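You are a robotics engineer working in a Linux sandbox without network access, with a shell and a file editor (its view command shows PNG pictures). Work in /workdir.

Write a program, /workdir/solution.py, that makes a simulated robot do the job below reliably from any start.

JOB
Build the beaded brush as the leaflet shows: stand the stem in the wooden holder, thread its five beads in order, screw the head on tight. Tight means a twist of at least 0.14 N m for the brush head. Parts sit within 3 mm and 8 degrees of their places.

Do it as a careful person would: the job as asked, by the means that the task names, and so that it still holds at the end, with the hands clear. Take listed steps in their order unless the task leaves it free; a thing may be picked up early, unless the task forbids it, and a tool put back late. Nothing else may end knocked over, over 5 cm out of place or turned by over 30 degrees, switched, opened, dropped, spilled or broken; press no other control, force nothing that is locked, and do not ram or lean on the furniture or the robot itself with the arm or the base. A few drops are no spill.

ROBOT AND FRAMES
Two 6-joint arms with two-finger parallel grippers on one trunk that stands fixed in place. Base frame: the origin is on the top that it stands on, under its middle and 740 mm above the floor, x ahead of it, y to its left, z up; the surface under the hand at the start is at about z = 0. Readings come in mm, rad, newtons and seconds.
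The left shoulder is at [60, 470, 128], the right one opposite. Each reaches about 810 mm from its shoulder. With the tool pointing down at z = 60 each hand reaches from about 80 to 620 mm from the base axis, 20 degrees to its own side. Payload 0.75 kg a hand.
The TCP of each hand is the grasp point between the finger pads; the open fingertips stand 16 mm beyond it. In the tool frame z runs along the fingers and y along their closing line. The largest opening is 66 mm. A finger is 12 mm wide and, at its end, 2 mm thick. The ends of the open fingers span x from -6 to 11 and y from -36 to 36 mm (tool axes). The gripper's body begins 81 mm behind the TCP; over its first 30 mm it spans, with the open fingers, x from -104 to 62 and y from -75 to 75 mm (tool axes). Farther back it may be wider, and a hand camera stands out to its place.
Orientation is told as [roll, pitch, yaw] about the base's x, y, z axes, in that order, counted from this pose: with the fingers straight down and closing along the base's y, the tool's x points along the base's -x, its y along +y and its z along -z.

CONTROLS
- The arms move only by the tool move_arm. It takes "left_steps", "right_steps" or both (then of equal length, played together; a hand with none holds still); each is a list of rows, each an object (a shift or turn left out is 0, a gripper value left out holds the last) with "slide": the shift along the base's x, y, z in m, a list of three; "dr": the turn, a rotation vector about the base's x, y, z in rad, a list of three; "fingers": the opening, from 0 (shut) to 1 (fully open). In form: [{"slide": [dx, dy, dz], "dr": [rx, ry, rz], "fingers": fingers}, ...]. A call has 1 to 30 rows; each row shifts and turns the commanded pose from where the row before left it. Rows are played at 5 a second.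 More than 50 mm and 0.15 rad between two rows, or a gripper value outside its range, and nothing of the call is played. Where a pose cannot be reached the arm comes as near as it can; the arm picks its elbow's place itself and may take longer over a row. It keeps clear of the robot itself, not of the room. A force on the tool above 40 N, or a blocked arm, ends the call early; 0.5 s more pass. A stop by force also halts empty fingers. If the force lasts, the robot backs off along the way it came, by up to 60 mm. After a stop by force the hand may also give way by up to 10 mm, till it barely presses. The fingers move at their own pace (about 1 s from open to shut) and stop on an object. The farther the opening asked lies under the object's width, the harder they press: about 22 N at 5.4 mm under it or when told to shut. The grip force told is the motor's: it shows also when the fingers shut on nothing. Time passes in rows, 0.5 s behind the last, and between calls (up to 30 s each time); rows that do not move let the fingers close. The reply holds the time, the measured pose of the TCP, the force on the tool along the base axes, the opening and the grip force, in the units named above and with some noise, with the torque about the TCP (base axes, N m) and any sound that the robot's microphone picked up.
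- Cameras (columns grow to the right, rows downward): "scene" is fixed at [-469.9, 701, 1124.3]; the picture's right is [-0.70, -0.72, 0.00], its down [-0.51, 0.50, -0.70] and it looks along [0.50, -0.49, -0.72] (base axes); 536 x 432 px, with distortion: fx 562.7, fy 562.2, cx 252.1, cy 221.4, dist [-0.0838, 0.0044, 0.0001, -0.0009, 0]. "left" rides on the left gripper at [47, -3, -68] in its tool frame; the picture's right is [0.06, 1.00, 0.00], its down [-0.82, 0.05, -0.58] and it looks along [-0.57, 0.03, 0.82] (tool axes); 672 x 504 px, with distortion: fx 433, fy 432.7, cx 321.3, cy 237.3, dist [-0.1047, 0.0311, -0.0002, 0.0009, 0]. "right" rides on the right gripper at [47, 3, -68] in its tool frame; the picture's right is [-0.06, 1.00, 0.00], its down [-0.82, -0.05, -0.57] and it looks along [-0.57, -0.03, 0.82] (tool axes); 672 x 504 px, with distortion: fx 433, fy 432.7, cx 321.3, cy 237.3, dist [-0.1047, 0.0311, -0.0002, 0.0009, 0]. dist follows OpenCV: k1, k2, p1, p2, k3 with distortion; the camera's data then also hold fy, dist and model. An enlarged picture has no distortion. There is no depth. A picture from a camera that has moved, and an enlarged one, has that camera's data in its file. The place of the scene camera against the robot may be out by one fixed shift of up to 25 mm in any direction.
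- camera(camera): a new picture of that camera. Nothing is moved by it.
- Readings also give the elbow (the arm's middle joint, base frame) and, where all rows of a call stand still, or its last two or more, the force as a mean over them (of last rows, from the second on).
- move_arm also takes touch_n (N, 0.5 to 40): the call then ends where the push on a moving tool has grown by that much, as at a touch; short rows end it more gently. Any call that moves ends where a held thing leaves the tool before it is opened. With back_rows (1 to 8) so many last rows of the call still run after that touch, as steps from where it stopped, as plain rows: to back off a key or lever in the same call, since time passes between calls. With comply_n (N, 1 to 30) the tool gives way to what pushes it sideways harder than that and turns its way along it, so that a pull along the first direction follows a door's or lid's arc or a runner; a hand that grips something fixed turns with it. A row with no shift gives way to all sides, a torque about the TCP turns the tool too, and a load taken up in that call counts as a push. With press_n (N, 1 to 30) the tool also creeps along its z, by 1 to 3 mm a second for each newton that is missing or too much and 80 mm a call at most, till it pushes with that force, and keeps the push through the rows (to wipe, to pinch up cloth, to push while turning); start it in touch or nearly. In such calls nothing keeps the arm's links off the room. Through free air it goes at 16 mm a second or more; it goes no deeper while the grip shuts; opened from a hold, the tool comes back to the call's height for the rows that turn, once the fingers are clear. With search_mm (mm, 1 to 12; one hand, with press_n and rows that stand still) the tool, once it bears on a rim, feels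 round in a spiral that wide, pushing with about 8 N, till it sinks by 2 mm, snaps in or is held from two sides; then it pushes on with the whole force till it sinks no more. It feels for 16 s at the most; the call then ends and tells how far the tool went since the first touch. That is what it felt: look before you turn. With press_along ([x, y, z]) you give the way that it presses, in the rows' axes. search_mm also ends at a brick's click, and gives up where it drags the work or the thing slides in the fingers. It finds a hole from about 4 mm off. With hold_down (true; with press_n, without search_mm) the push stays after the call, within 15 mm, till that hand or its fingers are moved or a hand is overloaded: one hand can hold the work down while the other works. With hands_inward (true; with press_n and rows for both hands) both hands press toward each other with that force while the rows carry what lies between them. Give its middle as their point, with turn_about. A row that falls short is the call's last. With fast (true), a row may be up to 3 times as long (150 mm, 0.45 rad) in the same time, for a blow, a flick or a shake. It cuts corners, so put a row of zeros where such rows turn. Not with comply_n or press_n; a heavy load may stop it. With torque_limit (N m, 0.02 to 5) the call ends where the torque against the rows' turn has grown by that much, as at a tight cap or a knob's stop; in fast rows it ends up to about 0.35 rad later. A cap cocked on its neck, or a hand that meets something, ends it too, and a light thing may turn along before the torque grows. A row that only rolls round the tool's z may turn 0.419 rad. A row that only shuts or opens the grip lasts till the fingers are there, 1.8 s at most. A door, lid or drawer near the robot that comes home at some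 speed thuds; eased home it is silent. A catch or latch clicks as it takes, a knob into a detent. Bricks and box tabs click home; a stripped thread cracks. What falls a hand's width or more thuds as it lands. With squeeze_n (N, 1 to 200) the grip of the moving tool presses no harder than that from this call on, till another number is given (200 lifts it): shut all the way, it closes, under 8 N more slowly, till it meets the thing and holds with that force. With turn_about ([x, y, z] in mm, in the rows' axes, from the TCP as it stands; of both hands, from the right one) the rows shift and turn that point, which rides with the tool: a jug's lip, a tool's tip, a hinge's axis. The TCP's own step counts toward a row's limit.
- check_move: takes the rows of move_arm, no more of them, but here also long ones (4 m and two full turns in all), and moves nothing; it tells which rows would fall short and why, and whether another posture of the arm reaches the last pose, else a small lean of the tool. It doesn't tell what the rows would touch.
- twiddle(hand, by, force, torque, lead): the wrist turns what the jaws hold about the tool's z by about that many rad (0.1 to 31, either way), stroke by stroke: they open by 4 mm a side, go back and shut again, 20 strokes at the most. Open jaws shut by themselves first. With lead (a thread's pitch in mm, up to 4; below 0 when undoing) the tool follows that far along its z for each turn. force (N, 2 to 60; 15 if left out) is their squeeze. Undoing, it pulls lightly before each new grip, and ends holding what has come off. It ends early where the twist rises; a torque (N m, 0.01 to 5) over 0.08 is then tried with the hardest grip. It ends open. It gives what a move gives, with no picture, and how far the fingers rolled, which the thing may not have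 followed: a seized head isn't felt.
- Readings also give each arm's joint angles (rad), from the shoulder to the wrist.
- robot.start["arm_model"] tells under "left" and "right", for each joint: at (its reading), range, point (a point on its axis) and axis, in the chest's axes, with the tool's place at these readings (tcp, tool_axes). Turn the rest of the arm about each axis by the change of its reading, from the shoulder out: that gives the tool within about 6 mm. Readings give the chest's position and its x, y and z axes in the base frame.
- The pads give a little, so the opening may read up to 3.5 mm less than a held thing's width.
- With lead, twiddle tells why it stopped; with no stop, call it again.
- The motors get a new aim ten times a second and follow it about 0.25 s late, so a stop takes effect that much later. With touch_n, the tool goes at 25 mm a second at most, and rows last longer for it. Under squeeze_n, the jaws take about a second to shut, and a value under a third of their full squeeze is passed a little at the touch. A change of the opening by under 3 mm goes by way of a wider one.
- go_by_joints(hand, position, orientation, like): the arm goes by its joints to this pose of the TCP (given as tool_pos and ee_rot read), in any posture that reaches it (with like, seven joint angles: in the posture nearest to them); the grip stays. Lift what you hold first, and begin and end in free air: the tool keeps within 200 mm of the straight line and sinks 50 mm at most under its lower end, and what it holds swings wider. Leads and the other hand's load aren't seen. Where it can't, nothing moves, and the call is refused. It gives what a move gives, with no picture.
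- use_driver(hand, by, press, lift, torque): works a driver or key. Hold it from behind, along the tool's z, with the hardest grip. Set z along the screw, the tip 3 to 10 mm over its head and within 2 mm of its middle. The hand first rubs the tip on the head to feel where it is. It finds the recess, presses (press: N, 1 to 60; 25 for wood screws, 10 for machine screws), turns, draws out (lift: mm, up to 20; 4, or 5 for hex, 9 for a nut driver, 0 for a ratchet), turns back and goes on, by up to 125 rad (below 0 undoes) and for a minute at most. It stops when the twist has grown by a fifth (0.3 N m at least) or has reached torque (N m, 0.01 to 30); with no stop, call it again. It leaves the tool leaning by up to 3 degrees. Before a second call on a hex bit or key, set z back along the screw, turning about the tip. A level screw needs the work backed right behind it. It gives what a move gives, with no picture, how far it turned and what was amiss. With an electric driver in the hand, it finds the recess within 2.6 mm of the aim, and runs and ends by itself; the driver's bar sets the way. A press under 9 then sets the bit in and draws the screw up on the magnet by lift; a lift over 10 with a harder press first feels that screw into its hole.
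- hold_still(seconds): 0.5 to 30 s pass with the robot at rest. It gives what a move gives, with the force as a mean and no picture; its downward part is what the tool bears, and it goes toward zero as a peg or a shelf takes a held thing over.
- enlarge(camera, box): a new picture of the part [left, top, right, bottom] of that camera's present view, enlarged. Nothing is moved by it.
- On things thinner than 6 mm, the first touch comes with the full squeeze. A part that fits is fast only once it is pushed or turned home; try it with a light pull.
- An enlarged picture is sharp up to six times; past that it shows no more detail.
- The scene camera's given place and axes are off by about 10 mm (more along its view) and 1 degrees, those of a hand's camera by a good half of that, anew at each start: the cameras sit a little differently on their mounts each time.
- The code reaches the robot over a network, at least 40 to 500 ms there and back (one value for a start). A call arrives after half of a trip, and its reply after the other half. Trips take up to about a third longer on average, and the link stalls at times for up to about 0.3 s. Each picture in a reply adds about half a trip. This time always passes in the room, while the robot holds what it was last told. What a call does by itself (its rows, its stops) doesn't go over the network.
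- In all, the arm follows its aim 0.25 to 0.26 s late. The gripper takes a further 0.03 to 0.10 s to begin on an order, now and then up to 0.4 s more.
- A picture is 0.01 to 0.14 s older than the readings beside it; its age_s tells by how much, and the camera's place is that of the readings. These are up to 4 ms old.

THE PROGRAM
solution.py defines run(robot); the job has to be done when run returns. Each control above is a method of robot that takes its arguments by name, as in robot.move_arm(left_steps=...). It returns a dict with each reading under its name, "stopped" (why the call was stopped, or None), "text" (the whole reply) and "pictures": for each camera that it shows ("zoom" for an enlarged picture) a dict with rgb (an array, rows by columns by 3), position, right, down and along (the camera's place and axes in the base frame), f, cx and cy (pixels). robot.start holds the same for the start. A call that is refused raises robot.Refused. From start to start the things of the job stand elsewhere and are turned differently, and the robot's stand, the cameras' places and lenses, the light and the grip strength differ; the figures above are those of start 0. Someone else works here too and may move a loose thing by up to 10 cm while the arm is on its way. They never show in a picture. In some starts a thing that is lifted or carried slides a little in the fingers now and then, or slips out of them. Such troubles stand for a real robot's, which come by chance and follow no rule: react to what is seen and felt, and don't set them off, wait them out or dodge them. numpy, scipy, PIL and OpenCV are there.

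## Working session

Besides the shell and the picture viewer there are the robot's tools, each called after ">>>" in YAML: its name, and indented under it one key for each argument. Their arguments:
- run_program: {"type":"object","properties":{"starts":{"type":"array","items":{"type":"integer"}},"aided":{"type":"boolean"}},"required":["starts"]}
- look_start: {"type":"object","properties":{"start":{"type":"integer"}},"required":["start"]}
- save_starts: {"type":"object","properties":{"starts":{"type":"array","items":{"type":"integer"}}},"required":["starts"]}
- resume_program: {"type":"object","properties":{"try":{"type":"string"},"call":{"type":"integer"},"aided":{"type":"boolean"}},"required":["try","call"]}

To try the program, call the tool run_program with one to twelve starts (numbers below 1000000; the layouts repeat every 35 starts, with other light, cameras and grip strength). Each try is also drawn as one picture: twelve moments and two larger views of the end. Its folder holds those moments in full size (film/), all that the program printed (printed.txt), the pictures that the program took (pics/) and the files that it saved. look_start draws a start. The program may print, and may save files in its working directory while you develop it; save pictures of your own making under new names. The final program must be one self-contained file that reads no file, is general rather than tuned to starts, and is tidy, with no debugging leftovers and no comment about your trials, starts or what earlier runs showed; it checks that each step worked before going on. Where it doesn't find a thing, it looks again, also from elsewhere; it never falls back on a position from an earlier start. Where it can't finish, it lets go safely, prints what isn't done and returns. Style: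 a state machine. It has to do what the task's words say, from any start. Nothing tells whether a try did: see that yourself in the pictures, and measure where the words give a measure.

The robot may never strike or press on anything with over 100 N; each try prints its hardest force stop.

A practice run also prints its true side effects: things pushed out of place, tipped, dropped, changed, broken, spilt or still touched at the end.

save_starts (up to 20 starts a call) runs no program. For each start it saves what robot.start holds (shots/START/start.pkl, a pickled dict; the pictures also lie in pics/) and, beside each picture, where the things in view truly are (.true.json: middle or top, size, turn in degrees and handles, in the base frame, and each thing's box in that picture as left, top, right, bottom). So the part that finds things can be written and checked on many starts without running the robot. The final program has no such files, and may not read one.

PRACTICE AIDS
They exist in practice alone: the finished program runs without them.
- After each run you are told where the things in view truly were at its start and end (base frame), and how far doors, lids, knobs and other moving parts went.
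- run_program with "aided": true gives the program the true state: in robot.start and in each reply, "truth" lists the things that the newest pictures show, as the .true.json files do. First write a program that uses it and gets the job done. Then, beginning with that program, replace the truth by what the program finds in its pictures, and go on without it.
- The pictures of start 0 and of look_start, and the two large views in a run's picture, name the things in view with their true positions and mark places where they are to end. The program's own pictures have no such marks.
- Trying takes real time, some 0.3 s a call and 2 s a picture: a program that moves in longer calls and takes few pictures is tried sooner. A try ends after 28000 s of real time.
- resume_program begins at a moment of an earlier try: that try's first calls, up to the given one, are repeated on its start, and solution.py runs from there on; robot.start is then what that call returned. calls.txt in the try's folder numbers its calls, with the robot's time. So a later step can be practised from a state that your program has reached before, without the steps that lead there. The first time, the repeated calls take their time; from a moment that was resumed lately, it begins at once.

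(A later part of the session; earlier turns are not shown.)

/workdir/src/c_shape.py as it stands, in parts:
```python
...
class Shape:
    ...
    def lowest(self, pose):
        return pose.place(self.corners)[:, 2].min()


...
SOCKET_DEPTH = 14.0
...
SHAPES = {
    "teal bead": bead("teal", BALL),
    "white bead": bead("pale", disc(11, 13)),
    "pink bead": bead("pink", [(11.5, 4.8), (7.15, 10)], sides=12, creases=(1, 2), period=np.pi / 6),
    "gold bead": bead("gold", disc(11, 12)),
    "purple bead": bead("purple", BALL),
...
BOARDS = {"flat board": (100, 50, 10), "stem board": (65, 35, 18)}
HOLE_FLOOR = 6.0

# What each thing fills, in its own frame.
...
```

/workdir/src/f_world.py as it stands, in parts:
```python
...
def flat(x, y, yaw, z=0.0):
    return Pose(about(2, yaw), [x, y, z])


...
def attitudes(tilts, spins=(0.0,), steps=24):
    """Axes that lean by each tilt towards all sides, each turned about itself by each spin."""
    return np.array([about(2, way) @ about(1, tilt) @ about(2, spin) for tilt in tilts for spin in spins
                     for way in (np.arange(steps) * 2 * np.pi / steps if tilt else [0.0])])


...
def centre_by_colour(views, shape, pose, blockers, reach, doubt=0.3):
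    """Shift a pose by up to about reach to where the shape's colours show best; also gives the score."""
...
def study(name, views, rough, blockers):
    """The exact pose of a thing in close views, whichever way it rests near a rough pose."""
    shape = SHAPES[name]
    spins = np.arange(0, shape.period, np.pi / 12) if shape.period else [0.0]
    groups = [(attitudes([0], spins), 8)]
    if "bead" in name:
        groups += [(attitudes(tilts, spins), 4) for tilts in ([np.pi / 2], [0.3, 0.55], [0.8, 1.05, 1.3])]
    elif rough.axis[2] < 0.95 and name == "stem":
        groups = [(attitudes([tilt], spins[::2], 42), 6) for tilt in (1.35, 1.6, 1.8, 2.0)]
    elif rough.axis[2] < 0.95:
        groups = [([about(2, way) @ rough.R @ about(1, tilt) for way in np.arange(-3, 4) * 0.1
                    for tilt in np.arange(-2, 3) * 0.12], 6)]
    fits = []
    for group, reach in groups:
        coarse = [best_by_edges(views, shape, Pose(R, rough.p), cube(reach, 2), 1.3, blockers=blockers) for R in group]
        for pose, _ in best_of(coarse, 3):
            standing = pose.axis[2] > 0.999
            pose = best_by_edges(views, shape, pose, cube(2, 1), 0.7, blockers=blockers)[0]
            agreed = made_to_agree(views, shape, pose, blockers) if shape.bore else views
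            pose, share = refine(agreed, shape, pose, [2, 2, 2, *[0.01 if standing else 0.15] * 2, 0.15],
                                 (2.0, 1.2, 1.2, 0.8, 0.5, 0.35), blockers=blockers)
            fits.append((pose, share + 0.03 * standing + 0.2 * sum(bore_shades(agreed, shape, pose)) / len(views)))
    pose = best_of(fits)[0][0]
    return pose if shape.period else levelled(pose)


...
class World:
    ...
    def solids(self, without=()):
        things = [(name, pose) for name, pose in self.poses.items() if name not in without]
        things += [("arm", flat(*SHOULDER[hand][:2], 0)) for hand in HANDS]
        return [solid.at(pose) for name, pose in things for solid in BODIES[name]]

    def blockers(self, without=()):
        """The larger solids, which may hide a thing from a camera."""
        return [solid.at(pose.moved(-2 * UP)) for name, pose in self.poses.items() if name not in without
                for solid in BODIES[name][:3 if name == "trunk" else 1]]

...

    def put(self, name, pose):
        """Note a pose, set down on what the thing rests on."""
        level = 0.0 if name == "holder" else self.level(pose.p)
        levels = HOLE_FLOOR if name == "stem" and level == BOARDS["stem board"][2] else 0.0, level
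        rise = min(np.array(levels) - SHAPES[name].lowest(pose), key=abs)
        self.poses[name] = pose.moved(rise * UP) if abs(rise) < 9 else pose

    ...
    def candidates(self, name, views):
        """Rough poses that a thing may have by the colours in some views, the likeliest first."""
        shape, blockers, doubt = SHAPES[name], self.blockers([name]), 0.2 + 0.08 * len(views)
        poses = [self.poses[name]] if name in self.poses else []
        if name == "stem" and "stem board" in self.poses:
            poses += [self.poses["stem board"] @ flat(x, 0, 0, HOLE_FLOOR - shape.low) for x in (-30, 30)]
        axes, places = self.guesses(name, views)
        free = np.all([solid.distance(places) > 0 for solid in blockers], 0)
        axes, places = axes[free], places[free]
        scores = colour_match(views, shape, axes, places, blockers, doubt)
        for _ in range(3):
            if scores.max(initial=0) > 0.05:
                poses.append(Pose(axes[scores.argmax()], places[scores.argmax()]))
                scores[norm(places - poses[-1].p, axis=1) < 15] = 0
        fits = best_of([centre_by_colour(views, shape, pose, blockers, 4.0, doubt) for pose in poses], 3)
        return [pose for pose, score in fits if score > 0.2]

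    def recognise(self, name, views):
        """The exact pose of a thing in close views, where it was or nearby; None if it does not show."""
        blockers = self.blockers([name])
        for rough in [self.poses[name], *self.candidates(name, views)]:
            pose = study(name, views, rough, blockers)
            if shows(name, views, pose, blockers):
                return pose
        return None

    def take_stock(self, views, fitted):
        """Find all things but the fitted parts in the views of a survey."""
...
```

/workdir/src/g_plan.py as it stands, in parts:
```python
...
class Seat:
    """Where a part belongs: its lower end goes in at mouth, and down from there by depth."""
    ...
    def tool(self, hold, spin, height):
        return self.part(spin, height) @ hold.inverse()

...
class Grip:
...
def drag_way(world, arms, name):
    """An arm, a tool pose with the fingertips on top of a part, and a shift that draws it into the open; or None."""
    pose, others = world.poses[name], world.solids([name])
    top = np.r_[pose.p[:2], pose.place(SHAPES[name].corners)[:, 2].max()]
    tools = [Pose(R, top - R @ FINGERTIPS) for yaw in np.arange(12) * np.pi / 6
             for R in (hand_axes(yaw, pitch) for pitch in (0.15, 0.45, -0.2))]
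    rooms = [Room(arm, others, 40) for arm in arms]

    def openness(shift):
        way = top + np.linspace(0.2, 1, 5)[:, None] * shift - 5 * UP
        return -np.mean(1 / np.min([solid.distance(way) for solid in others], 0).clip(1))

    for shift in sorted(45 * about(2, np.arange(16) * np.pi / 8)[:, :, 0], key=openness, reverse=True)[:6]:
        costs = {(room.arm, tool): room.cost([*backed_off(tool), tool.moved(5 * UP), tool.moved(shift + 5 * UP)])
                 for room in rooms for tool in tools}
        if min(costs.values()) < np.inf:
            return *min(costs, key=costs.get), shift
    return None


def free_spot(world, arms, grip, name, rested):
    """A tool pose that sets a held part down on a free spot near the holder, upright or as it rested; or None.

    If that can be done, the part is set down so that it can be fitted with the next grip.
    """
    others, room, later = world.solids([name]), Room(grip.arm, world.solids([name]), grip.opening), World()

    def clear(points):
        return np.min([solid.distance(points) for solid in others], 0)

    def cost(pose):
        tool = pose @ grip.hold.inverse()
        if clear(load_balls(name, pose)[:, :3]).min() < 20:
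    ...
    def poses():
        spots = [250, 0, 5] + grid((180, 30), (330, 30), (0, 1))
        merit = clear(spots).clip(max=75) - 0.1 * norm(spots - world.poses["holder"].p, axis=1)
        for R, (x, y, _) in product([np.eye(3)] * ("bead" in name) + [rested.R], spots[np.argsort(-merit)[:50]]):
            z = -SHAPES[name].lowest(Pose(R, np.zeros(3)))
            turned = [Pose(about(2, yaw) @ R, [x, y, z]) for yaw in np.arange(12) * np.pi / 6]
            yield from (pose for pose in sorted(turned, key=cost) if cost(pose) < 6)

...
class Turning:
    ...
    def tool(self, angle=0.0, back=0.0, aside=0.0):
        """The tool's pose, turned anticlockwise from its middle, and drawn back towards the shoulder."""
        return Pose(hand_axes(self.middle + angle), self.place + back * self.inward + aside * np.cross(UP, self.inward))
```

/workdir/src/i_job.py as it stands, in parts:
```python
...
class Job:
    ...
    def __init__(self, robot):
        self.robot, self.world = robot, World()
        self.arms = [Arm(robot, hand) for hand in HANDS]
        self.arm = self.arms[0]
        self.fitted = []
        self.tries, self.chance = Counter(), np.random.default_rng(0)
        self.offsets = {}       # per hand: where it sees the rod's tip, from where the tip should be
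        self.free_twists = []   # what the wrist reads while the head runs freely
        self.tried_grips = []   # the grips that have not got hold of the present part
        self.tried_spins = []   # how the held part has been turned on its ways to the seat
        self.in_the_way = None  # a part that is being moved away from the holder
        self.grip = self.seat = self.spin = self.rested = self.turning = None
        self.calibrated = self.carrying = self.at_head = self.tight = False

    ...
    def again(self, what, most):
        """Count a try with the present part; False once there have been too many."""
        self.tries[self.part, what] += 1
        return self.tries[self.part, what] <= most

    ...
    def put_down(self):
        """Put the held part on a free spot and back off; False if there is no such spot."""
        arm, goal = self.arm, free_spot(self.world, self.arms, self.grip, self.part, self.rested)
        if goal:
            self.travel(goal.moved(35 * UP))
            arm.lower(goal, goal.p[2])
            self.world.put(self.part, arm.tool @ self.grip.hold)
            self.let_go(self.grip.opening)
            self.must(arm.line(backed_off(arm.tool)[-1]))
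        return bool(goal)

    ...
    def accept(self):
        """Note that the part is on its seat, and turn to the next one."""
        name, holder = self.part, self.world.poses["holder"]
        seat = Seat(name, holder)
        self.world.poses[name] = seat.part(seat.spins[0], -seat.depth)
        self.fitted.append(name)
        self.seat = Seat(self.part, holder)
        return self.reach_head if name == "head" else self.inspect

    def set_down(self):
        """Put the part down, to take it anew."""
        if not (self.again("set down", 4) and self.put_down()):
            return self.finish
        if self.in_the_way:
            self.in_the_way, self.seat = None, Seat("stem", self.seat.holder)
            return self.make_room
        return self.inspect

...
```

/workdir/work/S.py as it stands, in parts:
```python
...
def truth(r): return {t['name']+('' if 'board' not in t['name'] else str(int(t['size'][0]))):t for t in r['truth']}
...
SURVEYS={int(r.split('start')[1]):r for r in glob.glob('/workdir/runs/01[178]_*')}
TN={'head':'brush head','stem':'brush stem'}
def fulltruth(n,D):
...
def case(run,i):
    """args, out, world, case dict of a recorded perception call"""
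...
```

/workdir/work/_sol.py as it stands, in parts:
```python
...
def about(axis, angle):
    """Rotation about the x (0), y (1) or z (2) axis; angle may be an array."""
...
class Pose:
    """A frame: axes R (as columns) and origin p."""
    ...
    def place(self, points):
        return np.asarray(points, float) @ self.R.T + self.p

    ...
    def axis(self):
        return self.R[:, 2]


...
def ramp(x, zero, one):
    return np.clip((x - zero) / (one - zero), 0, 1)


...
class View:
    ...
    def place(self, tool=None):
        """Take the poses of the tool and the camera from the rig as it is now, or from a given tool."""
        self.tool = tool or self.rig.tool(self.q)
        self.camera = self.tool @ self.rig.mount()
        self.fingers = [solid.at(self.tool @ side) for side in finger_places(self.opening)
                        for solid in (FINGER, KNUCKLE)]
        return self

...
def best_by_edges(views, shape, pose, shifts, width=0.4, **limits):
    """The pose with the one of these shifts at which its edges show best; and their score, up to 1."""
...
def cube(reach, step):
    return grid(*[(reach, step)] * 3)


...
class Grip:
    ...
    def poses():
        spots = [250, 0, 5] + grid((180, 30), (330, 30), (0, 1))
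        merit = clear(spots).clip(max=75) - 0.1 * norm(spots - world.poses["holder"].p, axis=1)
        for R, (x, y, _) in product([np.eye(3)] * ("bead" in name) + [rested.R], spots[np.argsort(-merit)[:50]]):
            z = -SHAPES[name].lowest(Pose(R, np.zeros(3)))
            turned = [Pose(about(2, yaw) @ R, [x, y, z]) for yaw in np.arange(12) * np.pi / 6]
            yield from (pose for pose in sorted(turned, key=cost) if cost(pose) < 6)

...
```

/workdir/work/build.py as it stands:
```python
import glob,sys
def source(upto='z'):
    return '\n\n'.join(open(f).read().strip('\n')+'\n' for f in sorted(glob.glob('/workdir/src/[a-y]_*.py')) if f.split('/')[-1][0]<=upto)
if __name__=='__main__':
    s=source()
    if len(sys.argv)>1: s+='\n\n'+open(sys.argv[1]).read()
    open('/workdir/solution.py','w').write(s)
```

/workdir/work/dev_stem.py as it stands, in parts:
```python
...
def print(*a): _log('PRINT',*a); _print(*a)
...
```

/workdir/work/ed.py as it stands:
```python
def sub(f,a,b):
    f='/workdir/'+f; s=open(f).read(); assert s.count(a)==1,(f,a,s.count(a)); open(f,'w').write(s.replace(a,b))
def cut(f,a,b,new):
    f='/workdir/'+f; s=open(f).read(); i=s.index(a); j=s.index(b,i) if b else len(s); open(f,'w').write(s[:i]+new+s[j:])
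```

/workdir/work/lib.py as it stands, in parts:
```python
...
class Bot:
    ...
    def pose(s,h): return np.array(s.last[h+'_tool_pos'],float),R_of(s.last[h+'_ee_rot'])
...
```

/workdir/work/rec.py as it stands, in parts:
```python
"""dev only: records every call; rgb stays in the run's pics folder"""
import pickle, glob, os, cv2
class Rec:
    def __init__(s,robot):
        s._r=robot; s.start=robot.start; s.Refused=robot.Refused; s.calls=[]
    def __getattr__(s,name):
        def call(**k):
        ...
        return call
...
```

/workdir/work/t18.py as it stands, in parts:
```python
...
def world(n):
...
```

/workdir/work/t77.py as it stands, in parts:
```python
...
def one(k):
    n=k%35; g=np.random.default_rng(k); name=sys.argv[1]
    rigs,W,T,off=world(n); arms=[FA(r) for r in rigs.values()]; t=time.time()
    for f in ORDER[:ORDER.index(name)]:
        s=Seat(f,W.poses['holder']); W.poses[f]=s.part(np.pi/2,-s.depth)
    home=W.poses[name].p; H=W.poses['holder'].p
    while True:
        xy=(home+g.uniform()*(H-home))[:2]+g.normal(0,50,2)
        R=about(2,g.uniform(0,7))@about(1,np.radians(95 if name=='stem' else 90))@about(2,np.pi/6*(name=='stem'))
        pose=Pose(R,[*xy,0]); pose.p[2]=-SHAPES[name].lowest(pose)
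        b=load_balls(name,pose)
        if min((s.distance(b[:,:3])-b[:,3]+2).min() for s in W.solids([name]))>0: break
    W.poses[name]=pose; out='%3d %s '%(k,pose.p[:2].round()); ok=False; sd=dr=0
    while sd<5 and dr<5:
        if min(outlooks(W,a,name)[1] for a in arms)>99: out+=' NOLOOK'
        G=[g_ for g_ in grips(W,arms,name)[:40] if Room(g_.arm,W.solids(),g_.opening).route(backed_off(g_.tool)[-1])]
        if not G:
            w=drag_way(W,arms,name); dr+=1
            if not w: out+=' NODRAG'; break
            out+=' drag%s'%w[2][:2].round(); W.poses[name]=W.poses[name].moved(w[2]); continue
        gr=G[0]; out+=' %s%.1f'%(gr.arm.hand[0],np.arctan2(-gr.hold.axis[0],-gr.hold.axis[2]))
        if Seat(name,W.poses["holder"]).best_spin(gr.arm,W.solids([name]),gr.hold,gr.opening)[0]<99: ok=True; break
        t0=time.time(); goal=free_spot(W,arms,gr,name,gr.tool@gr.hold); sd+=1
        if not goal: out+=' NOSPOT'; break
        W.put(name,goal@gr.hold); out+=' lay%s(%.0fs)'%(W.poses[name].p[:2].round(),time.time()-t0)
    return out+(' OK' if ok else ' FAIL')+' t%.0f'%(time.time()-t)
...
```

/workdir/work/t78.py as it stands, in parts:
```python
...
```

```bash
cd /workdir && cut -c1-190 runs/038_start156/log.txt | grep -v '^    lower' | head -150
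```

```text
BEGIN [stem right] call 0 t 0
DROPS {'stem': 5, 'teal bead': 8, 'white bead': 7, 'pink bead': 4, 'gold bead': None, 'purple bead': None, 'head': 4, 'count': 0}
CALIBRATE [stem left] call 4 t 0
    take_stock #0 missing []
FIND_HOLDER [stem left] call 38 t 6
    recognise #1 holder [ 182.5 -100.2   10.5] tilt 0 yaw 90 edges 0.60
MAKE_ROOM [stem right] call 52 t 7
INSPECT [stem right] call 52 t 7
    recognise #2 stem [  41.3 -263.3   21.4] tilt 0 yaw -8 edges 0.51
    truth [37.0, -262.0, 68.0] tilt 0 yaw -68.0 open 66.1 twist 0.01
PLAN [stem right] call 63 t 8
    grips #3 11 right slant 0.50 open 39
APPROACH [stem right] call 67 t 8
    sharpen #4 stem d[ 2.1  0.8 -0.8] tilt 0 edges 0.63
    truth [37.0, -262.0, 68.0] tilt 0 yaw -68.0 open 39.1 twist 0.02
GRASP [stem right] call 77 t 8
CARRY [stem right] call 80 t 8
    find_load #5 d[-0.6  0.   0.8] turn [ 0.1 -2.6 -0.2] share 0.51
    find_load #6 d[-0.  -0.   0.1] turn [0.  0.1 0.1] share 0.48
ALIGN [stem right] call 84 t 8
    sharpen #7 holder d[ 1.3 -0.3 -1.6] tilt 0 edges 0.68
INSERT [stem right] call 88 t 8
PRINT INJECT drop stem at [ 192.1 -125.9   78.2]
    truth [186.0, -126.0, 103.0] tilt 2 yaw -90.0 open 2.7 twist -0.02
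PRINT stem: it left the fingers
RECOVER [stem right] call 91 t 8
INSPECT [stem right] call 94 t 8
    recognise #8 stem [ 182.8 -100.4   25.7] tilt 0 yaw 30 edges 0.51
    truth [180.0, -100.0, 72.0] tilt 0 yaw -90.0 open 66.1 twist 0.00
PLAN [stem right] call 105 t 9
    grips #9 0
DRAG [stem right] call 105 t 9
    sharpen #10 stem d[-0.2 -1.6  9.5] tilt 0 edges 0.63
    truth [180.0, -100.0, 72.0] tilt 0 yaw -90.0 open 9.1 twist -0.04
INSPECT [stem right] call 124 t 10
    recognise #11 stem NONE
    truth [180.0, -100.0, 72.0] tilt 0 yaw -90.0 open 65.7 twist -0.00
SEARCH [stem right] call 136 t 10
PRINT stem: looking again
    take_stock #12 missing ['stem']
INSPECT [stem left] call 182 t 233
    truth [180.0, -100.0, 72.0] tilt 0 yaw -90.0 open 66.1 twist -0.00
SEARCH [stem left] call 182 t 233
PRINT stem: looking again
    take_stock #13 missing ['stem']
INSPECT [stem right] call 228 t 237
    truth [180.0, -100.0, 72.0] tilt 0 yaw -90.0 open 65.7 twist 0.01
SEARCH [stem right] call 228 t 237
PRINT stem: looking again
    take_stock #14 missing []
INSPECT [stem left] call 277 t 242
    recognise #15 stem NONE
    truth [180.0, -100.0, 72.0] tilt 0 yaw -90.0 open 65.7 twist -0.01
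SEARCH [stem right] call 289 t 249
PRINT stem: looking again
    take_stock #16 missing []
INSPECT [stem left] call 335 t 252
    STOP stopped in row 20 (right hand): the force on the tool passed its limit at 55 N (the readings are from after th
    truth [180.0, -100.0, 72.0] tilt 0 yaw -90.0 open 63.8 twist -0.01
PRINT stem: the arm was stopped
RECOVER [stem right] call 340 t 252
INSPECT [stem right] call 342 t 252
    recognise #17 stem [190.4 -81.2  33.2] tilt 102 yaw -88 edges 0.41
    truth [183.0, -35.0, 25.0] tilt 103 yaw 12.0 open 66.1 twist 0.00
PLAN [stem right] call 352 t 259
    grips #18 19 right slant 1.30 open 39
APPROACH [stem right] call 356 t 259
    sharpen #19 stem d[-0.3  2.2 -2.3] tilt 101 edges 0.62
    truth [183.0, -35.0, 25.0] tilt 103 yaw 12.0 open 39.1 twist -0.04
GRASP [stem right] call 368 t 259
CARRY [stem right] call 371 t 259
    find_load #20 d[-0.1  0.1 -1.1] turn [0.1 0.3 0.1] share 0.64
SET_DOWN [stem right] call 372 t 259
    grips #21 18 right slant 1.10 open 39
    grips #22 9 right slant 1.55 open 39
    grips #23 19 right slant 1.55 open 39
    grips #24 14 right slant 1.10 open 39
    grips #25 13 right slant 1.30 open 39
    grips #26 4 right slant 1.10 open 39
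    grips #27 10 right slant 1.55 open 39
    grips #28 7 left slant 1.80 open 39
    grips #29 14 right slant 1.10 open 39
    grips #30 21 right slant 1.30 open 39
    grips #31 16 right slant 1.10 open 39
    grips #32 11 right slant 1.55 open 39
    grips #33 17 right slant 1.30 open 39
    grips #34 14 right slant 1.10 open 39
    grips #35 14 right slant 1.10 open 39
    grips #36 6 right slant -1.55 open 39
    grips #37 10 right slant 1.55 open 39
    grips #38 6 right slant 1.30 open 39
    grips #39 7 left slant 1.80 open 39
    grips #40 16 right slant 1.10 open 39
    grips #41 20 right slant 1.30 open 39
    grips #42 7 right slant 1.30 open 39
    grips #43 10 right slant 1.10 open 39
    grips #44 8 right slant 1.30 open 39
    grips #45 14 right slant 1.10 open 39
    grips #46 14 right slant 1.30 open 39
    grips #47 14 right slant 1.10 open 39
    grips #48 18 right slant 1.30 open 39
    grips #49 13 right slant 1.30 open 39
    grips #50 10 right slant 1.30 open 39
    grips #51 6 right slant -1.55 open 39
    grips #52 16 right slant 1.30 open 39
    grips #53 14 right slant 1.30 open 39
    grips #54 12 right slant 1.55 open 39
    grips #55 11 right slant 1.10 open 39
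    grips #56 15 right slant 1.30 open 39
    grips #57 11 right slant 1.30 open 39
    grips #58 21 right slant 1.30 open 39
    grips #59 8 right slant 1.55 open 39
    grips #60 14 right slant 1.30 open 39
    grips #61 10 right slant 1.55 open 39
    grips #62 16 right slant 1.80 open 39
    grips #63 20 right slant 1.10 open 39
    grips #64 20 right slant 1.55 open 39
    grips #65 11 right slant 1.55 open 39
    grips #66 16 right slant 1.30 open 39
    grips #67 11 right slant 1.30 open 39
    grips #68 14 right slant 1.30 open 39
    grips #69 18 right slant 1.10 open 39
    grips #70 14 right slant 1.10 open 39
    grips #71 20 right slant 1.80 open 39
    grips #72 12 right slant 1.55 open 39
    grips #73 14 right slant 1.10 open 39
    grips #74 11 right slant 1.10 open 39
    grips #75 13 right slant 1.55 open 39
    grips #76 18 right slant 1.30 open 39
    grips #77 14 right slant 1.10 open 39
    grips #78 14 right slant 1.10 open 39
    grips #79 9 right slant 1.30 open 39
    grips #80 24 left slant 2.10 open 39
    grips #81 14 right slant 1.10 open 39
    grips #82 14 right slant 1.10 open 39
    grips #83 14 right slant 1.30 open 39
    grips #84 16 right slant 1.55 open 39
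    grips #85 12 right slant 1.10 open 39
    grips #86 7 right slant 1.30 open 39
    grips #87 12 right slant 1.55 open 39
    truth [183.0, -36.0, 49.0] tilt 104 yaw 13.0 open 39.1 twist -0.04
INSPECT [stem right] call 389 t 267
    recognise #88 stem [  68.7 -121.2    7.3] tilt 93 yaw 27 edges 0.48
    truth [31.0, -145.0, 7.0] tilt 95 yaw 128.0 open 66.1 twist 0.01
PLAN [stem right] call 399 t 273
    grips #89 22 right slant 0.90 open 39
APPROACH [stem right] call 403 t 274
    sharpen #90 stem d[ 2.8  0.7 -1. ] tilt 93 edges 0.58
    truth [31.0, -145.0, 7.0] tilt 95 yaw 128.0 open 39.1 twist 0.07
GRASP [stem right] call 413 t 274
```

```bash
cd /workdir && cut -c1-190 runs/038_start159/log.txt | grep -v '^    lower' | head -70; echo; cut -c1-190 runs/038_start161/log.txt | grep -v '^    lower' | head -110
```

```text
BEGIN [stem right] call 0 t 0
DROPS {'stem': 2, 'teal bead': None, 'white bead': None, 'pink bead': None, 'gold bead': None, 'purple bead': None, 'head': 2, 'count': 0}
CALIBRATE [stem left] call 4 t 0
    take_stock #0 missing []
FIND_HOLDER [stem left] call 38 t 7
    recognise #1 holder [ 185.5 -101.    10.5] tilt 0 yaw 90 edges 0.60
MAKE_ROOM [stem right] call 51 t 7
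INSPECT [stem right] call 51 t 7
    recognise #2 stem [ 191.8 -291.4   21.7] tilt 1 yaw 44 edges 0.49
    truth [186.0, -290.0, 68.0] tilt 0 yaw -76.0 open 66.0 twist -0.01
PLAN [stem right] call 63 t 8
    grips #3 10 right slant 0.50 open 39
APPROACH [stem right] call 69 t 8
    sharpen #4 stem d[-0.7  0.9 -1.3] tilt 1 edges 0.56
    truth [186.0, -290.0, 68.0] tilt 0 yaw -76.0 open 38.9 twist 0.00
GRASP [stem right] call 79 t 9
CARRY [stem right] call 82 t 9
    find_load #5 d[-0.6 -0.   0.3] turn [ 0.2 -2.4  0. ] share 0.47
PRINT INJECT drop stem at [ 190.3 -291.    75.6]
PRINT stem: it left the fingers
RECOVER [stem right] call 87 t 9
SEARCH [stem right] call 90 t 9
PRINT stem: looking again
    take_stock #6 missing []
INSPECT [stem left] call 136 t 256
    recognise #7 stem NONE
    truth [204.0, -301.0, 66.0] tilt 22 yaw -93.0 open 66.0 twist -0.02
SEARCH [stem right] call 149 t 263
PRINT stem: looking again
    take_stock #8 missing []
INSPECT [stem left] call 198 t 268
    recognise #9 stem NONE
    truth [204.0, -301.0, 66.0] tilt 22 yaw -93.0 open 66.0 twist -0.01
SEARCH [stem right] call 211 t 276
PRINT stem: looking again
    take_stock #10 missing []
INSPECT [stem left] call 257 t 280
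    recognise #11 stem NONE
    truth [204.0, -301.0, 66.0] tilt 22 yaw -93.0 open 66.0 twist -0.01
SEARCH [stem right] call 270 t 287
PRINT stem: looking again
    take_stock #12 missing []
INSPECT [stem left] call 313 t 290
    recognise #13 stem NONE
    truth [204.0, -301.0, 66.0] tilt 22 yaw -93.0 open 66.0 twist 0.02
SEARCH [stem right] call 326 t 297
PRINT stem: looking again
    take_stock #14 missing []
INSPECT [stem left] call 375 t 301
    recognise #15 stem NONE
    truth [204.0, -301.0, 66.0] tilt 22 yaw -93.0 open 66.0 twist 0.03
SEARCH [stem right] call 388 t 308
FINISH [stem right] call 388 t 308
PRINT Not done: the stem is not fitted, the teal bead is not fitted, the white bead is not fitted, the pink bead is not fitted, the gold bead is not fitted, the purple bead is not fitted, th

BEGIN [stem right] call 0 t 0
DROPS {'stem': 4, 'teal bead': None, 'white bead': None, 'pink bead': 6, 'gold bead': None, 'purple bead': None, 'head': 6, 'count': 0}
CALIBRATE [stem left] call 4 t 0
    take_stock #0 missing []
FIND_HOLDER [stem left] call 38 t 6
    recognise #1 holder [225.2 -55.2   7. ] tilt 0 yaw 90 edges 0.50
MAKE_ROOM [stem right] call 52 t 7
INSPECT [stem right] call 52 t 7
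    recognise #2 stem [ 101.5 -219.5   16.5] tilt 0 yaw 50 edges 0.40
    truth [104.0, -213.0, 68.0] tilt 0 yaw -69.0 open 66.0 twist 0.02
PLAN [stem right] call 63 t 8
    grips #3 15 right slant 0.50 open 39
APPROACH [stem right] call 67 t 8
    sharpen #4 stem d[-1.9 -2.1 -7.7] tilt 0 edges 0.45
    truth [104.0, -213.0, 68.0] tilt 0 yaw -69.0 open 39.0 twist -0.03
GRASP [stem right] call 77 t 8
CARRY [stem right] call 80 t 8
    find_load #5 d[ 0.3 -0.  -0.9] turn [ 0.5 -1.5  0.8] share 0.46
    find_load #6 d[-0.1 -0.  -0. ] turn [ 0.1 -0.   0.1] share 0.41
ALIGN [stem right] call 84 t 9
PRINT INJECT drop stem at [195.  -53.1  78.3]
PRINT stem: it left the fingers
RECOVER [stem right] call 89 t 9
SEARCH [stem right] call 92 t 9
PRINT stem: looking again
    take_stock #7 missing []
INSPECT [stem left] call 138 t 244
    recognise #8 stem [153.8  31.3  10. ] tilt 94 yaw -15 edges 0.50
    truth [115.0, 44.0, 7.0] tilt 95 yaw 71.0 open 66.0 twist 0.07
PLAN [stem left] call 150 t 251
    grips #9 12 right slant 1.80 open 39
APPROACH [stem right] call 156 t 251
    sharpen #10 stem d[-3.7 -6.2 -7.4] tilt 96 edges 0.50
    truth [115.0, 44.0, 7.0] tilt 95 yaw 71.0 open 39.0 twist 0.04
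GRASP [stem right] call 166 t 252
CARRY [stem right] call 169 t 252
    find_load #11 d[ 1.3 -0.2 -1.6] turn [ 0.6  0.8 -0.6] share 0.38
SET_DOWN [stem right] call 170 t 252
    grips #12 14 right slant 1.30 open 39
    grips #13 14 right slant 1.10 open 39
    grips #14 15 right slant 1.30 open 39
    grips #15 16 right slant 0.90 open 39
    grips #16 16 right slant 1.30 open 39
    grips #17 13 right slant 1.30 open 39
    grips #18 16 right slant 0.90 open 39
    grips #19 14 right slant 1.30 open 39
    grips #20 10 right slant 1.30 open 39
    grips #21 8 right slant 1.55 open 39
    grips #22 16 right slant 0.90 open 39
    grips #23 12 right slant 1.55 open 39
    grips #24 16 right slant 1.10 open 39
    grips #25 16 right slant 0.90 open 39
    grips #26 16 right slant 0.90 open 39
    grips #27 12 right slant 1.55 open 39
    grips #28 13 right slant 1.30 open 39
    grips #29 15 left slant 1.10 open 39
    truth [115.0, 42.0, 33.0] tilt 95 yaw 74.0 open 38.4 twist 0.02
INSPECT [stem right] call 188 t 254
    recognise #30 stem [ 279.9 -209.4    5.1] tilt 95 yaw -65 edges 0.47
    truth [275.0, -162.0, 7.0] tilt 95 yaw 15.0 open 66.0 twist -0.03
PLAN [stem right] call 198 t 261
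    grips #31 14 right slant 1.30 open 39
APPROACH [stem right] call 202 t 261
    sharpen #32 stem d[-0.6 -1.2 -5. ] tilt 99 edges 0.56
    truth [275.0, -162.0, 7.0] tilt 95 yaw 15.0 open 39.0 twist 0.05
GRASP [stem right] call 212 t 262
CARRY [stem right] call 215 t 262
    find_load #33 d[ 1.2 -0.1 -0.9] turn [-0.5 -7.4 -0.4] share 0.52
SET_DOWN [stem right] call 216 t 262
    grips #34 14 right slant 1.30 open 39
    grips #35 14 right slant 1.30 open 39
    grips #36 14 right slant 1.10 open 39
    grips #37 14 right slant 1.30 open 39
    grips #38 14 right slant 1.30 open 39
    grips #39 14 right slant 1.10 open 39
    grips #40 14 right slant 1.30 open 39
    grips #41 14 right slant 1.55 open 39
    grips #42 7 right slant 1.55 open 39
    grips #43 14 right slant 1.10 open 39
    grips #44 14 right slant 1.10 open 39
    grips #45 14 right slant 1.10 open 39
    grips #46 14 right slant 1.55 open 39
    grips #47 15 left slant 1.10 open 39
    truth [275.0, -166.0, 38.0] tilt 95 yaw 15.0 open 38.4 twist 0.03
INSPECT [stem right] call 232 t 264
    recognise #48 stem [ 280.4 -209.     5.2] tilt 92 yaw -32 edges 0.41
    truth [276.0, -162.0, 7.0] tilt 95 yaw 14.0 open 66.0 twist -0.00
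PLAN [stem right] call 243 t 270
    grips #49 14 right slant 1.10 open 39
APPROACH [stem right] call 247 t 271
    sharpen #50 stem d[-0.1 -1.6 -7.2] tilt 97 edges 0.53
    truth [276.0, -162.0, 7.0] tilt 95 yaw 14.0 open 38.8 twist -0.03
GRASP [stem right] call 258 t 271
CARRY [stem right] call 261 t 271
    find_load #51 d[ 2.7  0.1 -2.8] turn [ 0.3 -5.2 -0.5] share 0.50
SET_DOWN [stem right] call 262 t 271
    grips #52 16 right slant 0.90 open 39
    grips #53 16 right slant 1.30 open 39
    grips #54 14 right slant 1.30 open 39
    grips #55 14 right slant 1.30 open 39
    grips #56 16 right slant 0.90 open 39
    grips #57 16 right slant 1.30 open 39
    grips #58 16 right slant 0.90 open 39
    grips #59 16 right slant 0.90 open 39
    grips #60 16 right slant 0.90 open 39
    grips #61 14 right slant 1.55 open 39
    grips #62 16 right slant 0.90 open 39
    grips #63 12 right slant 1.10 open 39
    grips #64 16 right slant 1.30 open 39
    grips #65 15 left slant 1.10 open 39
```

```bash
cd /workdir/work && export OMP_NUM_THREADS=1 OPENBLAS_NUM_THREADS=1 && timeout 500 python3 t78.py; cut -c1-190 ../runs/038_start156/log.txt | grep -v '^    lower' | grep -v '^    grips #.*' | tail -n +85 | head -70
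```

```text
 0  | r 0.7:yy 0.8:yy 0.9:yy 1.0:yy 1.1:-- | l 0.7:yy 0.8:yy 0.9:yy 1.0:y- 1.1:--
 1  | r 0.7:yy 0.8:yy 0.9:yy 1.0:yy 1.1:yy | l 0.7:yy 0.8:yy 0.9:yy 1.0:yy 1.1:yy
 2  | r 0.7:yy 0.8:yy 0.9:yy 1.0:yy 1.1:yy | l 0.7:yy 0.8:yy 0.9:yy 1.0:-y 1.1:-y
 3  | r 0.7:yy 0.8:yy 0.9:yy 1.0:yy 1.1:yy | l 0.7:yy 0.8:yy 0.9:-y 1.0:-- 1.1:--
 4  | r 0.7:yy 0.8:yy 0.9:yy 1.0:yy 1.1:y- | l 0.7:yy 0.8:yy 0.9:yy 1.0:yy 1.1:y-
 5  | r 0.7:yy 0.8:yy 0.9:yy 1.0:yy 1.1:yy | l 0.7:yy 0.8:yy 0.9:yy 1.0:yy 1.1:yy
 6  | r 0.7:yy 0.8:yy 0.9:yy 1.0:yy 1.1:yy | l 0.7:yy 0.8:yy 0.9:yy 1.0:-y 1.1:--
 7  | r 0.7:yy 0.8:yy 0.9:yy 1.0:yy 1.1:yy | l 0.7:yy 0.8:yy 0.9:yy 1.0:yy 1.1:-y
 8  | r 0.7:yy 0.8:yy 0.9:-y 1.0:-- 1.1:-- | l 0.7:yy 0.8:yy 0.9:yy 1.0:yy 1.1:y-
 9  | r 0.7:yy 0.8:yy 0.9:yy 1.0:yy 1.1:yy | l 0.7:yy 0.8:yy 0.9:yy 1.0:yy 1.1:-y
10  | r 0.7:yy 0.8:yy 0.9:yy 1.0:yy 1.1:yy | l 0.7:yy 0.8:yy 0.9:yy 1.0:yy 1.1:yy
11  | r 0.7:yy 0.8:yy 0.9:yy 1.0:yy 1.1:y- | l 0.7:yy 0.8:yy 0.9:yy 1.0:yy 1.1:yy
12  | r 0.7:yy 0.8:yy 0.9:yy 1.0:-y 1.1:-- | l 0.7:y- 0.8:y- 0.9:-- 1.0:-- 1.1:--
13  | r 0.7:yy 0.8:yy 0.9:yy 1.0:yy 1.1:yy | l 0.7:yy 0.8:yy 0.9:yy 1.0:yy 1.1:yy
14  | r 0.7:yy 0.8:yy 0.9:yy 1.0:yy 1.1:yy | l 0.7:yy 0.8:yy 0.9:-- 1.0:-- 1.1:--
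15  | r 0.7:yy 0.8:yy 0.9:yy 1.0:yy 1.1:yy | l 0.7:yy 0.8:yy 0.9:yy 1.0:yy 1.1:-y
16  | r 0.7:yy 0.8:yy 0.9:-y 1.0:-- 1.1:-- | l 0.7:yy 0.8:yy 0.9:y- 1.0:y- 1.1:--
17  | r 0.7:yy 0.8:yy 0.9:yy 1.0:yy 1.1:yy | l 0.7:yy 0.8:yy 0.9:yy 1.0:yy 1.1:yy
18  | r 0.7:yy 0.8:yy 0.9:yy 1.0:yy 1.1:-y | l 0.7:yy 0.8:yy 0.9:yy 1.0:yy 1.1:-y
19  | r 0.7:yy 0.8:yy 0.9:yy 1.0:-y 1.1:-y | l 0.7:yy 0.8:yy 0.9:yy 1.0:yy 1.1:--
20  | r 0.7:yy 0.8:yy 0.9:yy 1.0:yy 1.1:yy | l 0.7:yy 0.8:yy 0.9:yy 1.0:yy 1.1:yy
21  | r 0.7:yy 0.8:-y 0.9:y- 1.0:y- 1.1:-- | l 0.7:yy 0.8:yy 0.9:-y 1.0:yy 1.1:-y
22  | r 0.7:yy 0.8:yy 0.9:yy 1.0:yy 1.1:-- | l 0.7:yy 0.8:yy 0.9:yy 1.0:yy 1.1:-y
23  | r 0.7:yy 0.8:yy 0.9:yy 1.0:yy 1.1:yy | l 0.7:yy 0.8:yy 0.9:yy 1.0:yy 1.1:-y
24  | r 0.7:yy 0.8:yy 0.9:yy 1.0:yy 1.1:-y | l 0.7:yy 0.8:yy 0.9:yy 1.0:y- 1.1:y-
25  | r 0.7:yy 0.8:yy 0.9:yy 1.0:yy 1.1:yy | l 0.7:y- 0.8:y- 0.9:y- 1.0:y- 1.1:y-
26  | r 0.7:yy 0.8:yy 0.9:yy 1.0:yy 1.1:y- | l 0.7:yy 0.8:yy 0.9:yy 1.0:yy 1.1:yy
27  | r 0.7:yy 0.8:yy 0.9:yy 1.0:yy 1.1:yy | l 0.7:yy 0.8:yy 0.9:yy 1.0:yy 1.1:y-
28  | r 0.7:yy 0.8:yy 0.9:yy 1.0:yy 1.1:yy | l 0.7:yy 0.8:yy 0.9:yy 1.0:yy 1.1:yy
29  | r 0.7:yy 0.8:yy 0.9:yy 1.0:y- 1.1:-- | l 0.7:yy 0.8:yy 0.9:yy 1.0:y- 1.1:y-
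30  | r 0.7:yy 0.8:yy 0.9:yy 1.0:yy 1.1:yy | l 0.7:yy 0.8:yy 0.9:yy 1.0:yy 1.1:yy
31  | r 0.7:yy 0.8:yy 0.9:yy 1.0:yy 1.1:yy | l 0.7:yy 0.8:yy 0.9:yy 1.0:yy 1.1:-y
32  | r 0.7:yy 0.8:yy 0.9:yy 1.0:yy 1.1:yy | l 0.7:yy 0.8:yy 0.9:yy 1.0:yy 1.1:yy
33  | r 0.7:yy 0.8:yy 0.9:yy 1.0:yy 1.1:yy | l 0.7:yy 0.8:yy 0.9:yy 1.0:yy 1.1:y-
34  | r 0.7:yy 0.8:yy 0.9:yy 1.0:-y 1.1:-y | l 0.7:yy 0.8:yy 0.9:yy 1.0:y- 1.1:y-
    recognise #93 stem [  68.3 -121.3    7.6] tilt 93 yaw 36 edges 0.48
    truth [30.0, -146.0, 7.0] tilt 95 yaw 128.0 open 66.1 twist -0.02
PLAN [stem right] call 441 t 281
APPROACH [stem right] call 445 t 281
    sharpen #95 stem d[ 2.4  0.6 -0.7] tilt 92 edges 0.59
    truth [30.0, -146.0, 7.0] tilt 95 yaw 128.0 open 39.1 twist -0.03
GRASP [stem right] call 455 t 281
CARRY [stem right] call 458 t 281
    find_load #96 d[-0.  0. -1.] turn [-0.   3.2  0.2] share 0.55
SET_DOWN [stem right] call 459 t 281
    truth [33.0, -145.0, 39.0] tilt 95 yaw 128.0 open 39.1 twist -0.01
INSPECT [stem right] call 472 t 282
    recognise #98 stem [  68.  -121.2    7.4] tilt 94 yaw 36 edges 0.51
    truth [30.0, -145.0, 7.0] tilt 95 yaw 128.0 open 66.1 twist 0.01
PLAN [stem right] call 482 t 288
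APPROACH [stem right] call 486 t 288
    sharpen #100 stem d[ 2.9  1.  -1.9] tilt 93 edges 0.58
    truth [30.0, -145.0, 7.0] tilt 95 yaw 128.0 open 39.1 twist 0.05
GRASP [stem right] call 495 t 288
CARRY [stem right] call 498 t 288
    find_load #101 d[ 0.6  0.  -2. ] turn [0.1 2.9 0. ] share 0.52
SET_DOWN [stem right] call 499 t 289
    truth [32.0, -145.0, 40.0] tilt 95 yaw 128.0 open 39.1 twist 0.01
INSPECT [stem right] call 511 t 289
    recognise #103 stem [  68.  -120.9    7.4] tilt 93 yaw 35 edges 0.50
    truth [30.0, -145.0, 7.0] tilt 95 yaw 128.0 open 66.1 twist -0.00
PLAN [stem right] call 521 t 296
APPROACH [stem right] call 525 t 296
    sharpen #105 stem d[ 3.1  0.8 -2. ] tilt 93 edges 0.58
    truth [30.0, -145.0, 7.0] tilt 95 yaw 128.0 open 39.5 twist 0.02
GRASP [stem right] call 536 t 296
CARRY [stem right] call 539 t 296
    find_load #106 d[ 0.4  0.1 -2. ] turn [-0.2  2.   0.7] share 0.52
SET_DOWN [stem right] call 540 t 297
    truth [32.0, -147.0, 39.0] tilt 94 yaw 127.0 open 19.4 twist -0.07
FINISH [stem right] call 540 t 297
PRINT Not done: the stem is not fitted, the teal bead is not fitted, the white bead is not fitted, the pink bead is not fitted, the gold bead is not fitted, the purple bead is not fitted, th
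```

```bash
cd /workdir/work && export OMP_NUM_THREADS=1 OPENBLAS_NUM_THREADS=1 && cp -r ../src /tmp/src_before9 && python3 - <<'E'
from ed import *
sub('src/f_world.py','''    def put(self, name, pose):
        """Note a pose, set down on what the thing rests on."""
        level = 0.0 if name == "holder" else self.level(pose.p)
        levels = HOLE_FLOOR if name == "stem" and level == BOARDS["stem board"][2] else 0.0, level
        rise = min(np.array(levels) - SHAPES[name].lowest(pose), key=abs)
''','''    def holes(self, name):
        """The poses in which a thing may stand in a hole of a board or of the holder."""
        return [self.poses[thing] @ flat(x, 0, 0, floor - SHAPES[name].low)
                for thing, x, floor in HOLES if name == "stem" and thing in self.poses]

    def put(self, name, pose):
        """Note a pose, set down on what the thing rests on."""
        floors = [SHAPES[name].lowest(hole) for hole in self.holes(name) if norm((hole.p - pose.p)[:2]) < 20]
        levels = max(floors, default=0.0), 0.0 if name == "holder" else self.level(pose.p)
        rise = min(np.array(levels) - SHAPES[name].lowest(pose), key=abs)
''')
sub('src/f_world.py','''        poses = [self.poses[name]] if name in self.poses else []
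        if name == "stem" and "stem board" in self.poses:
            poses += [self.poses["stem board"] @ flat(x, 0, 0, HOLE_FLOOR - shape.low) for x in (-30, 30)]
''','''        poses = ([self.poses[name]] if name in self.poses else []) + self.holes(name)
''')
sub('src/c_shape.py','''HOLE_FLOOR = 6.0
''','''
# The holes that take the stem's foot: in what they are, and where their floors lie along its x and z.
HOLES = [("stem board", -30, 6), ("stem board", 30, 6), ("holder", 0, SHAPES["holder"].high - SOCKET_DEPTH)]
''')
sub('src/f_world.py','''        groups = [(attitudes([tilt], spins[::2], 42), 6) for tilt in (1.35, 1.6, 1.8, 2.0)]
''','''        tilts = (1.35, 1.6, 1.8, 2.0) if rough.axis[2] < 0.5 else (0.2, 0.4, 0.6)
        groups = [(attitudes([tilt], spins[::2], 42), 6) for tilt in tilts]
''')
sub('src/f_world.py','''        blockers = self.blockers([name])
        for rough in [self.poses[name], *self.candidates(name, views)]:
''','''        blockers, leaning = self.blockers([name]), [Pose(about(1, 0.4), self.poses[name].p)] * (name == "stem")
        for rough in [self.poses[name], *self.candidates(name, views), *leaning]:
''')
E
grep -n HOLE_FLOOR ../src/*.py
cat > t80.py <<'E'
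from S import *
for run,I in (('038_start159',(7,9,11,13,15)),('038_start156',(8,11,15))):
    for i in I:
        a,o,w,c=case(run,i); t=time.time()
        r=a[0].recognise(a[1],a[2]); T=a[2][-1].truth.get('brush stem',{})
        if r: a[0].put('stem',r)
        print(run,i,'rough',c['args'][0][1]['stem'][2].round(1),'->',(r.p,r.axis,a[0].poses['stem'].p,best_by_edges(a[2],SHAPES['stem'],r,cube(0,1),.5,blockers=a[0].blockers(['stem']))[1]) if r else None,T.get('centre'),T.get('tilt'),'%.1fs'%(time.time()-t))
for i in (0,12,13,14,16):
    a,o,w,c=case('038_start156',i)
    a[0].take_stock(a[1],a[2]); W=a[0]
    sh=SHAPES['stem']
    print(i,W.poses.get('stem') and W.poses['stem'].p,[round(centre_by_colour(a[1],sh,h,W.blockers(['stem']),4.0,.2+.08*len(a[1]))[1],2) for h in W.holes('stem')])
E
python3 t80.py
```

```text
038_start159 7 rough [ 200.9 -293.6   24. ] -> (array([ 195.39, -293.38,   23.63]), array([ 0.33, -0.19,  0.92]), array([ 195.39, -293.38,   26.13]), np.float64(0.48987256181071864)) [204.0, -301.0, 66.0] 22 10.4s
038_start159 9 rough [ 199.5 -294.    24. ] -> (array([ 195.25, -293.34,   23.54]), array([ 0.33, -0.19,  0.92]), array([ 195.25, -293.34,   26.12]), np.float64(0.4983571148421772)) [204.0, -301.0, 66.0] 22 10.3s
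038_start159 11 rough [ 199.  -292.2   24. ] -> (array([ 195.32, -293.4 ,   23.58]), array([ 0.33, -0.19,  0.92]), array([ 195.32, -293.4 ,   26.13]), np.float64(0.4962150167575157)) [204.0, -301.0, 66.0] 22 9.8s
038_start159 13 rough [ 199.6 -294.6   24. ] -> (array([ 195.31, -293.67,   23.39]), array([ 0.33, -0.17,  0.93]), array([ 195.31, -293.67,   26.2 ]), np.float64(0.47221941208097)) [204.0, -301.0, 66.0] 22 10.5s
038_start159 15 rough [ 198.1 -293.6   24. ] -> (array([ 195.24, -293.68,   23.27]), array([ 0.34, -0.17,  0.93]), array([ 195.24, -293.68,   26.22]), np.float64(0.4704098623753284)) [204.0, -301.0, 66.0] 22 9.7s
038_start156 8 rough [ 183.8 -100.4   26.7] -> (array([ 182.8 , -100.38,   25.65]), array([-0.,  0.,  1.]), array([ 182.8 , -100.38,   28.24]), np.float64(0.5140059359584124)) [180.0, -100.0, 72.0] 0 0.4s
038_start156 11 rough [ 137.6 -102.    27.5] -> (array([ 183.23, -100.4 ,   25.99]), array([0.  , 0.01, 1.  ]), array([ 183.23, -100.4 ,   28.27]), np.float64(0.5072993952202733)) [180.0, -100.0, 72.0] 0 0.6s
038_start156 15 rough [ 199.1 -105.1   33.6] -> None [180.0, -100.0, 72.0] 0 9.2s
0 [  39.96 -263.19   24.  ] [np.float64(0.01), np.float64(0.48), np.float64(0.09)]
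12 None [np.float64(0.01), np.float64(0.03), np.float64(0.15)]
13 None [np.float64(0.01), np.float64(0.07), np.float64(0.09)]
14 [ 199.15 -105.13   33.57] [np.float64(0.01), np.float64(0.03), np.float64(0.13)]
16 [185.52 -89.92  33.57] [np.float64(0.01), np.float64(0.09), np.float64(0.18)]
```

```bash
cd /workdir/work && export OMP_NUM_THREADS=1 OPENBLAS_NUM_THREADS=1 && python3 - <<'E'
from ed import *
sub('src/f_world.py','''        blockers, leaning = self.blockers([name]), [Pose(about(1, 0.4), self.poses[name].p)] * (name == "stem")
        for rough in [self.poses[name], *self.candidates(name, views), *leaning]:
''','''        blockers = self.blockers([name])
        in_holes = [Pose(hole.R @ about(1, lean), hole.p) for lean in (0, 0.4) for hole in self.holes(name)
                    if norm(hole.p - self.poses[name].p) < 45]
        for rough in [self.poses[name], *self.candidates(name, views), *in_holes]:
''')
sub('src/g_plan.py','''    pose, others = world.poses[name], world.solids([name])
    top = np.r_[pose.p[:2], pose.place(SHAPES[name].corners)[:, 2].max()]
''','''    pose, others = world.poses[name], world.solids([name])
    if "bead" not in name and pose.axis[2] > 0.5:
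        return None
    top = np.r_[pose.p[:2], pose.place(SHAPES[name].corners)[:, 2].max()]
''')
sub('src/g_plan.py','''    """An arm, a tool pose with the fingertips on top of a part, and a shift that draws it into the open; or None."""
''','''    """An arm, a tool pose with the fingertips on top of a part, and a shift that draws it into the open.

    None if there is no such way, or if the part would topple.
    """
''')
sub('src/g_plan.py','''def free_spot(world, arms, grip, name, rested):
    """A tool pose that sets a held part down on a free spot near the holder, upright or as it rested; or None.

    If that can be done, the part is set down so that it can be fitted with the next grip.
''','''def free_spot(world, arms, grip, name, rested, tried):
    """A tool pose that sets a held part down on a free spot near the holder, upright or as it rested; or None.

    If that can be done, the part is set down away from the places tried, and so that the next grip can fit it.
''')
sub('src/g_plan.py','''        merit = clear(spots).clip(max=75) - 0.1 * norm(spots - world.poses["holder"].p, axis=1)
''','''        merit = (clear(spots).clip(max=75) - 0.1 * norm(spots - world.poses["holder"].p, axis=1)
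                 - sum(40 * ramp(norm(spots - place, axis=1), 120, 40) for place in tried))
''')
sub('src/i_job.py','''        arm, goal = self.arm, free_spot(self.world, self.arms, self.grip, self.part, self.rested)
        if goal:
''','''        arm, goal = self.arm, free_spot(self.world, self.arms, self.grip, self.part, self.rested, self.tried_spots)
        if goal:
            self.tried_spots.append(goal.p)
''')
sub('src/i_job.py','''        self.in_the_way = None  #''','''        self.tried_spots = []   # where the present part has been set down
        self.in_the_way = None  #''')
sub('src/i_job.py','''        self.seat = Seat(self.part, holder)
        return self.reach_head''','''        self.seat, self.tried_spots = Seat(self.part, holder), []
        return self.reach_head''')
sub('src/i_job.py','self.again("set down", 4)','self.again("set down", 7)')
sub('work/t77.py','gr.tool@gr.hold); sd+=1','gr.tool@gr.hold,tried); sd+=1; tried+=[goal.p] if goal else []')
sub('work/t77.py','ok=False; sd=dr=0','ok=False; sd=dr=0; tried=[]')
E
python3 t80.py | head -8; timeout 500 python3 t77.py stem 0 70 | grep -c OK
```

```text
038_start159 7 rough [ 200.9 -293.6   24. ] -> (array([ 195.39, -293.38,   23.63]), array([ 0.33, -0.19,  0.92]), array([ 195.39, -293.38,   26.13]), np.float64(0.4904217827838729)) [204.0, -301.0, 66.0] 22 12.3s
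038_start159 9 rough [ 199.5 -294.    24. ] -> (array([ 195.25, -293.34,   23.54]), array([ 0.33, -0.19,  0.92]), array([ 195.25, -293.34,   26.12]), np.float64(0.49911487010140887)) [204.0, -301.0, 66.0] 22 12.6s
038_start159 11 rough [ 199.  -292.2   24. ] -> (array([ 195.32, -293.4 ,   23.58]), array([ 0.33, -0.19,  0.92]), array([ 195.32, -293.4 ,   26.13]), np.float64(0.496041162332855)) [204.0, -301.0, 66.0] 22 12.0s
038_start159 13 rough [ 199.6 -294.6   24. ] -> (array([ 195.3 , -293.7 ,   23.38]), array([ 0.33, -0.17,  0.93]), array([ 195.3, -293.7,   26.2]), np.float64(0.4725958306440555)) [204.0, -301.0, 66.0] 22 13.5s
038_start159 15 rough [ 198.1 -293.6   24. ] -> (array([ 195.24, -293.57,   23.3 ]), array([ 0.33, -0.17,  0.93]), array([ 195.24, -293.57,   26.19]), np.float64(0.4704445398640773)) [204.0, -301.0, 66.0] 22 12.9s
038_start156 8 rough [ 183.8 -100.4   26.7] -> (array([ 182.8 , -100.38,   25.65]), array([-0.,  0.,  1.]), array([ 182.8 , -100.38,   28.24]), np.float64(0.5140059359584124)) [180.0, -100.0, 72.0] 0 0.4s
038_start156 11 rough [ 137.6 -102.    27.5] -> (array([ 183.23, -100.4 ,   25.99]), array([0.  , 0.01, 1.  ]), array([ 183.23, -100.4 ,   28.27]), np.float64(0.5072993952202733)) [180.0, -100.0, 72.0] 0 0.8s
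038_start156 15 rough [ 199.1 -105.1   33.6] -> (array([ 182.49, -100.34,   26.1 ]), array([-0.,  0.,  1.]), array([ 182.49, -100.34,   28.25]), np.float64(0.5166957825855902)) [180.0, -100.0, 72.0] 0 6.7s
70
```

```bash
cd /workdir && python3 work/build.py work/dev_stem.py
```

```text
(no output)
```

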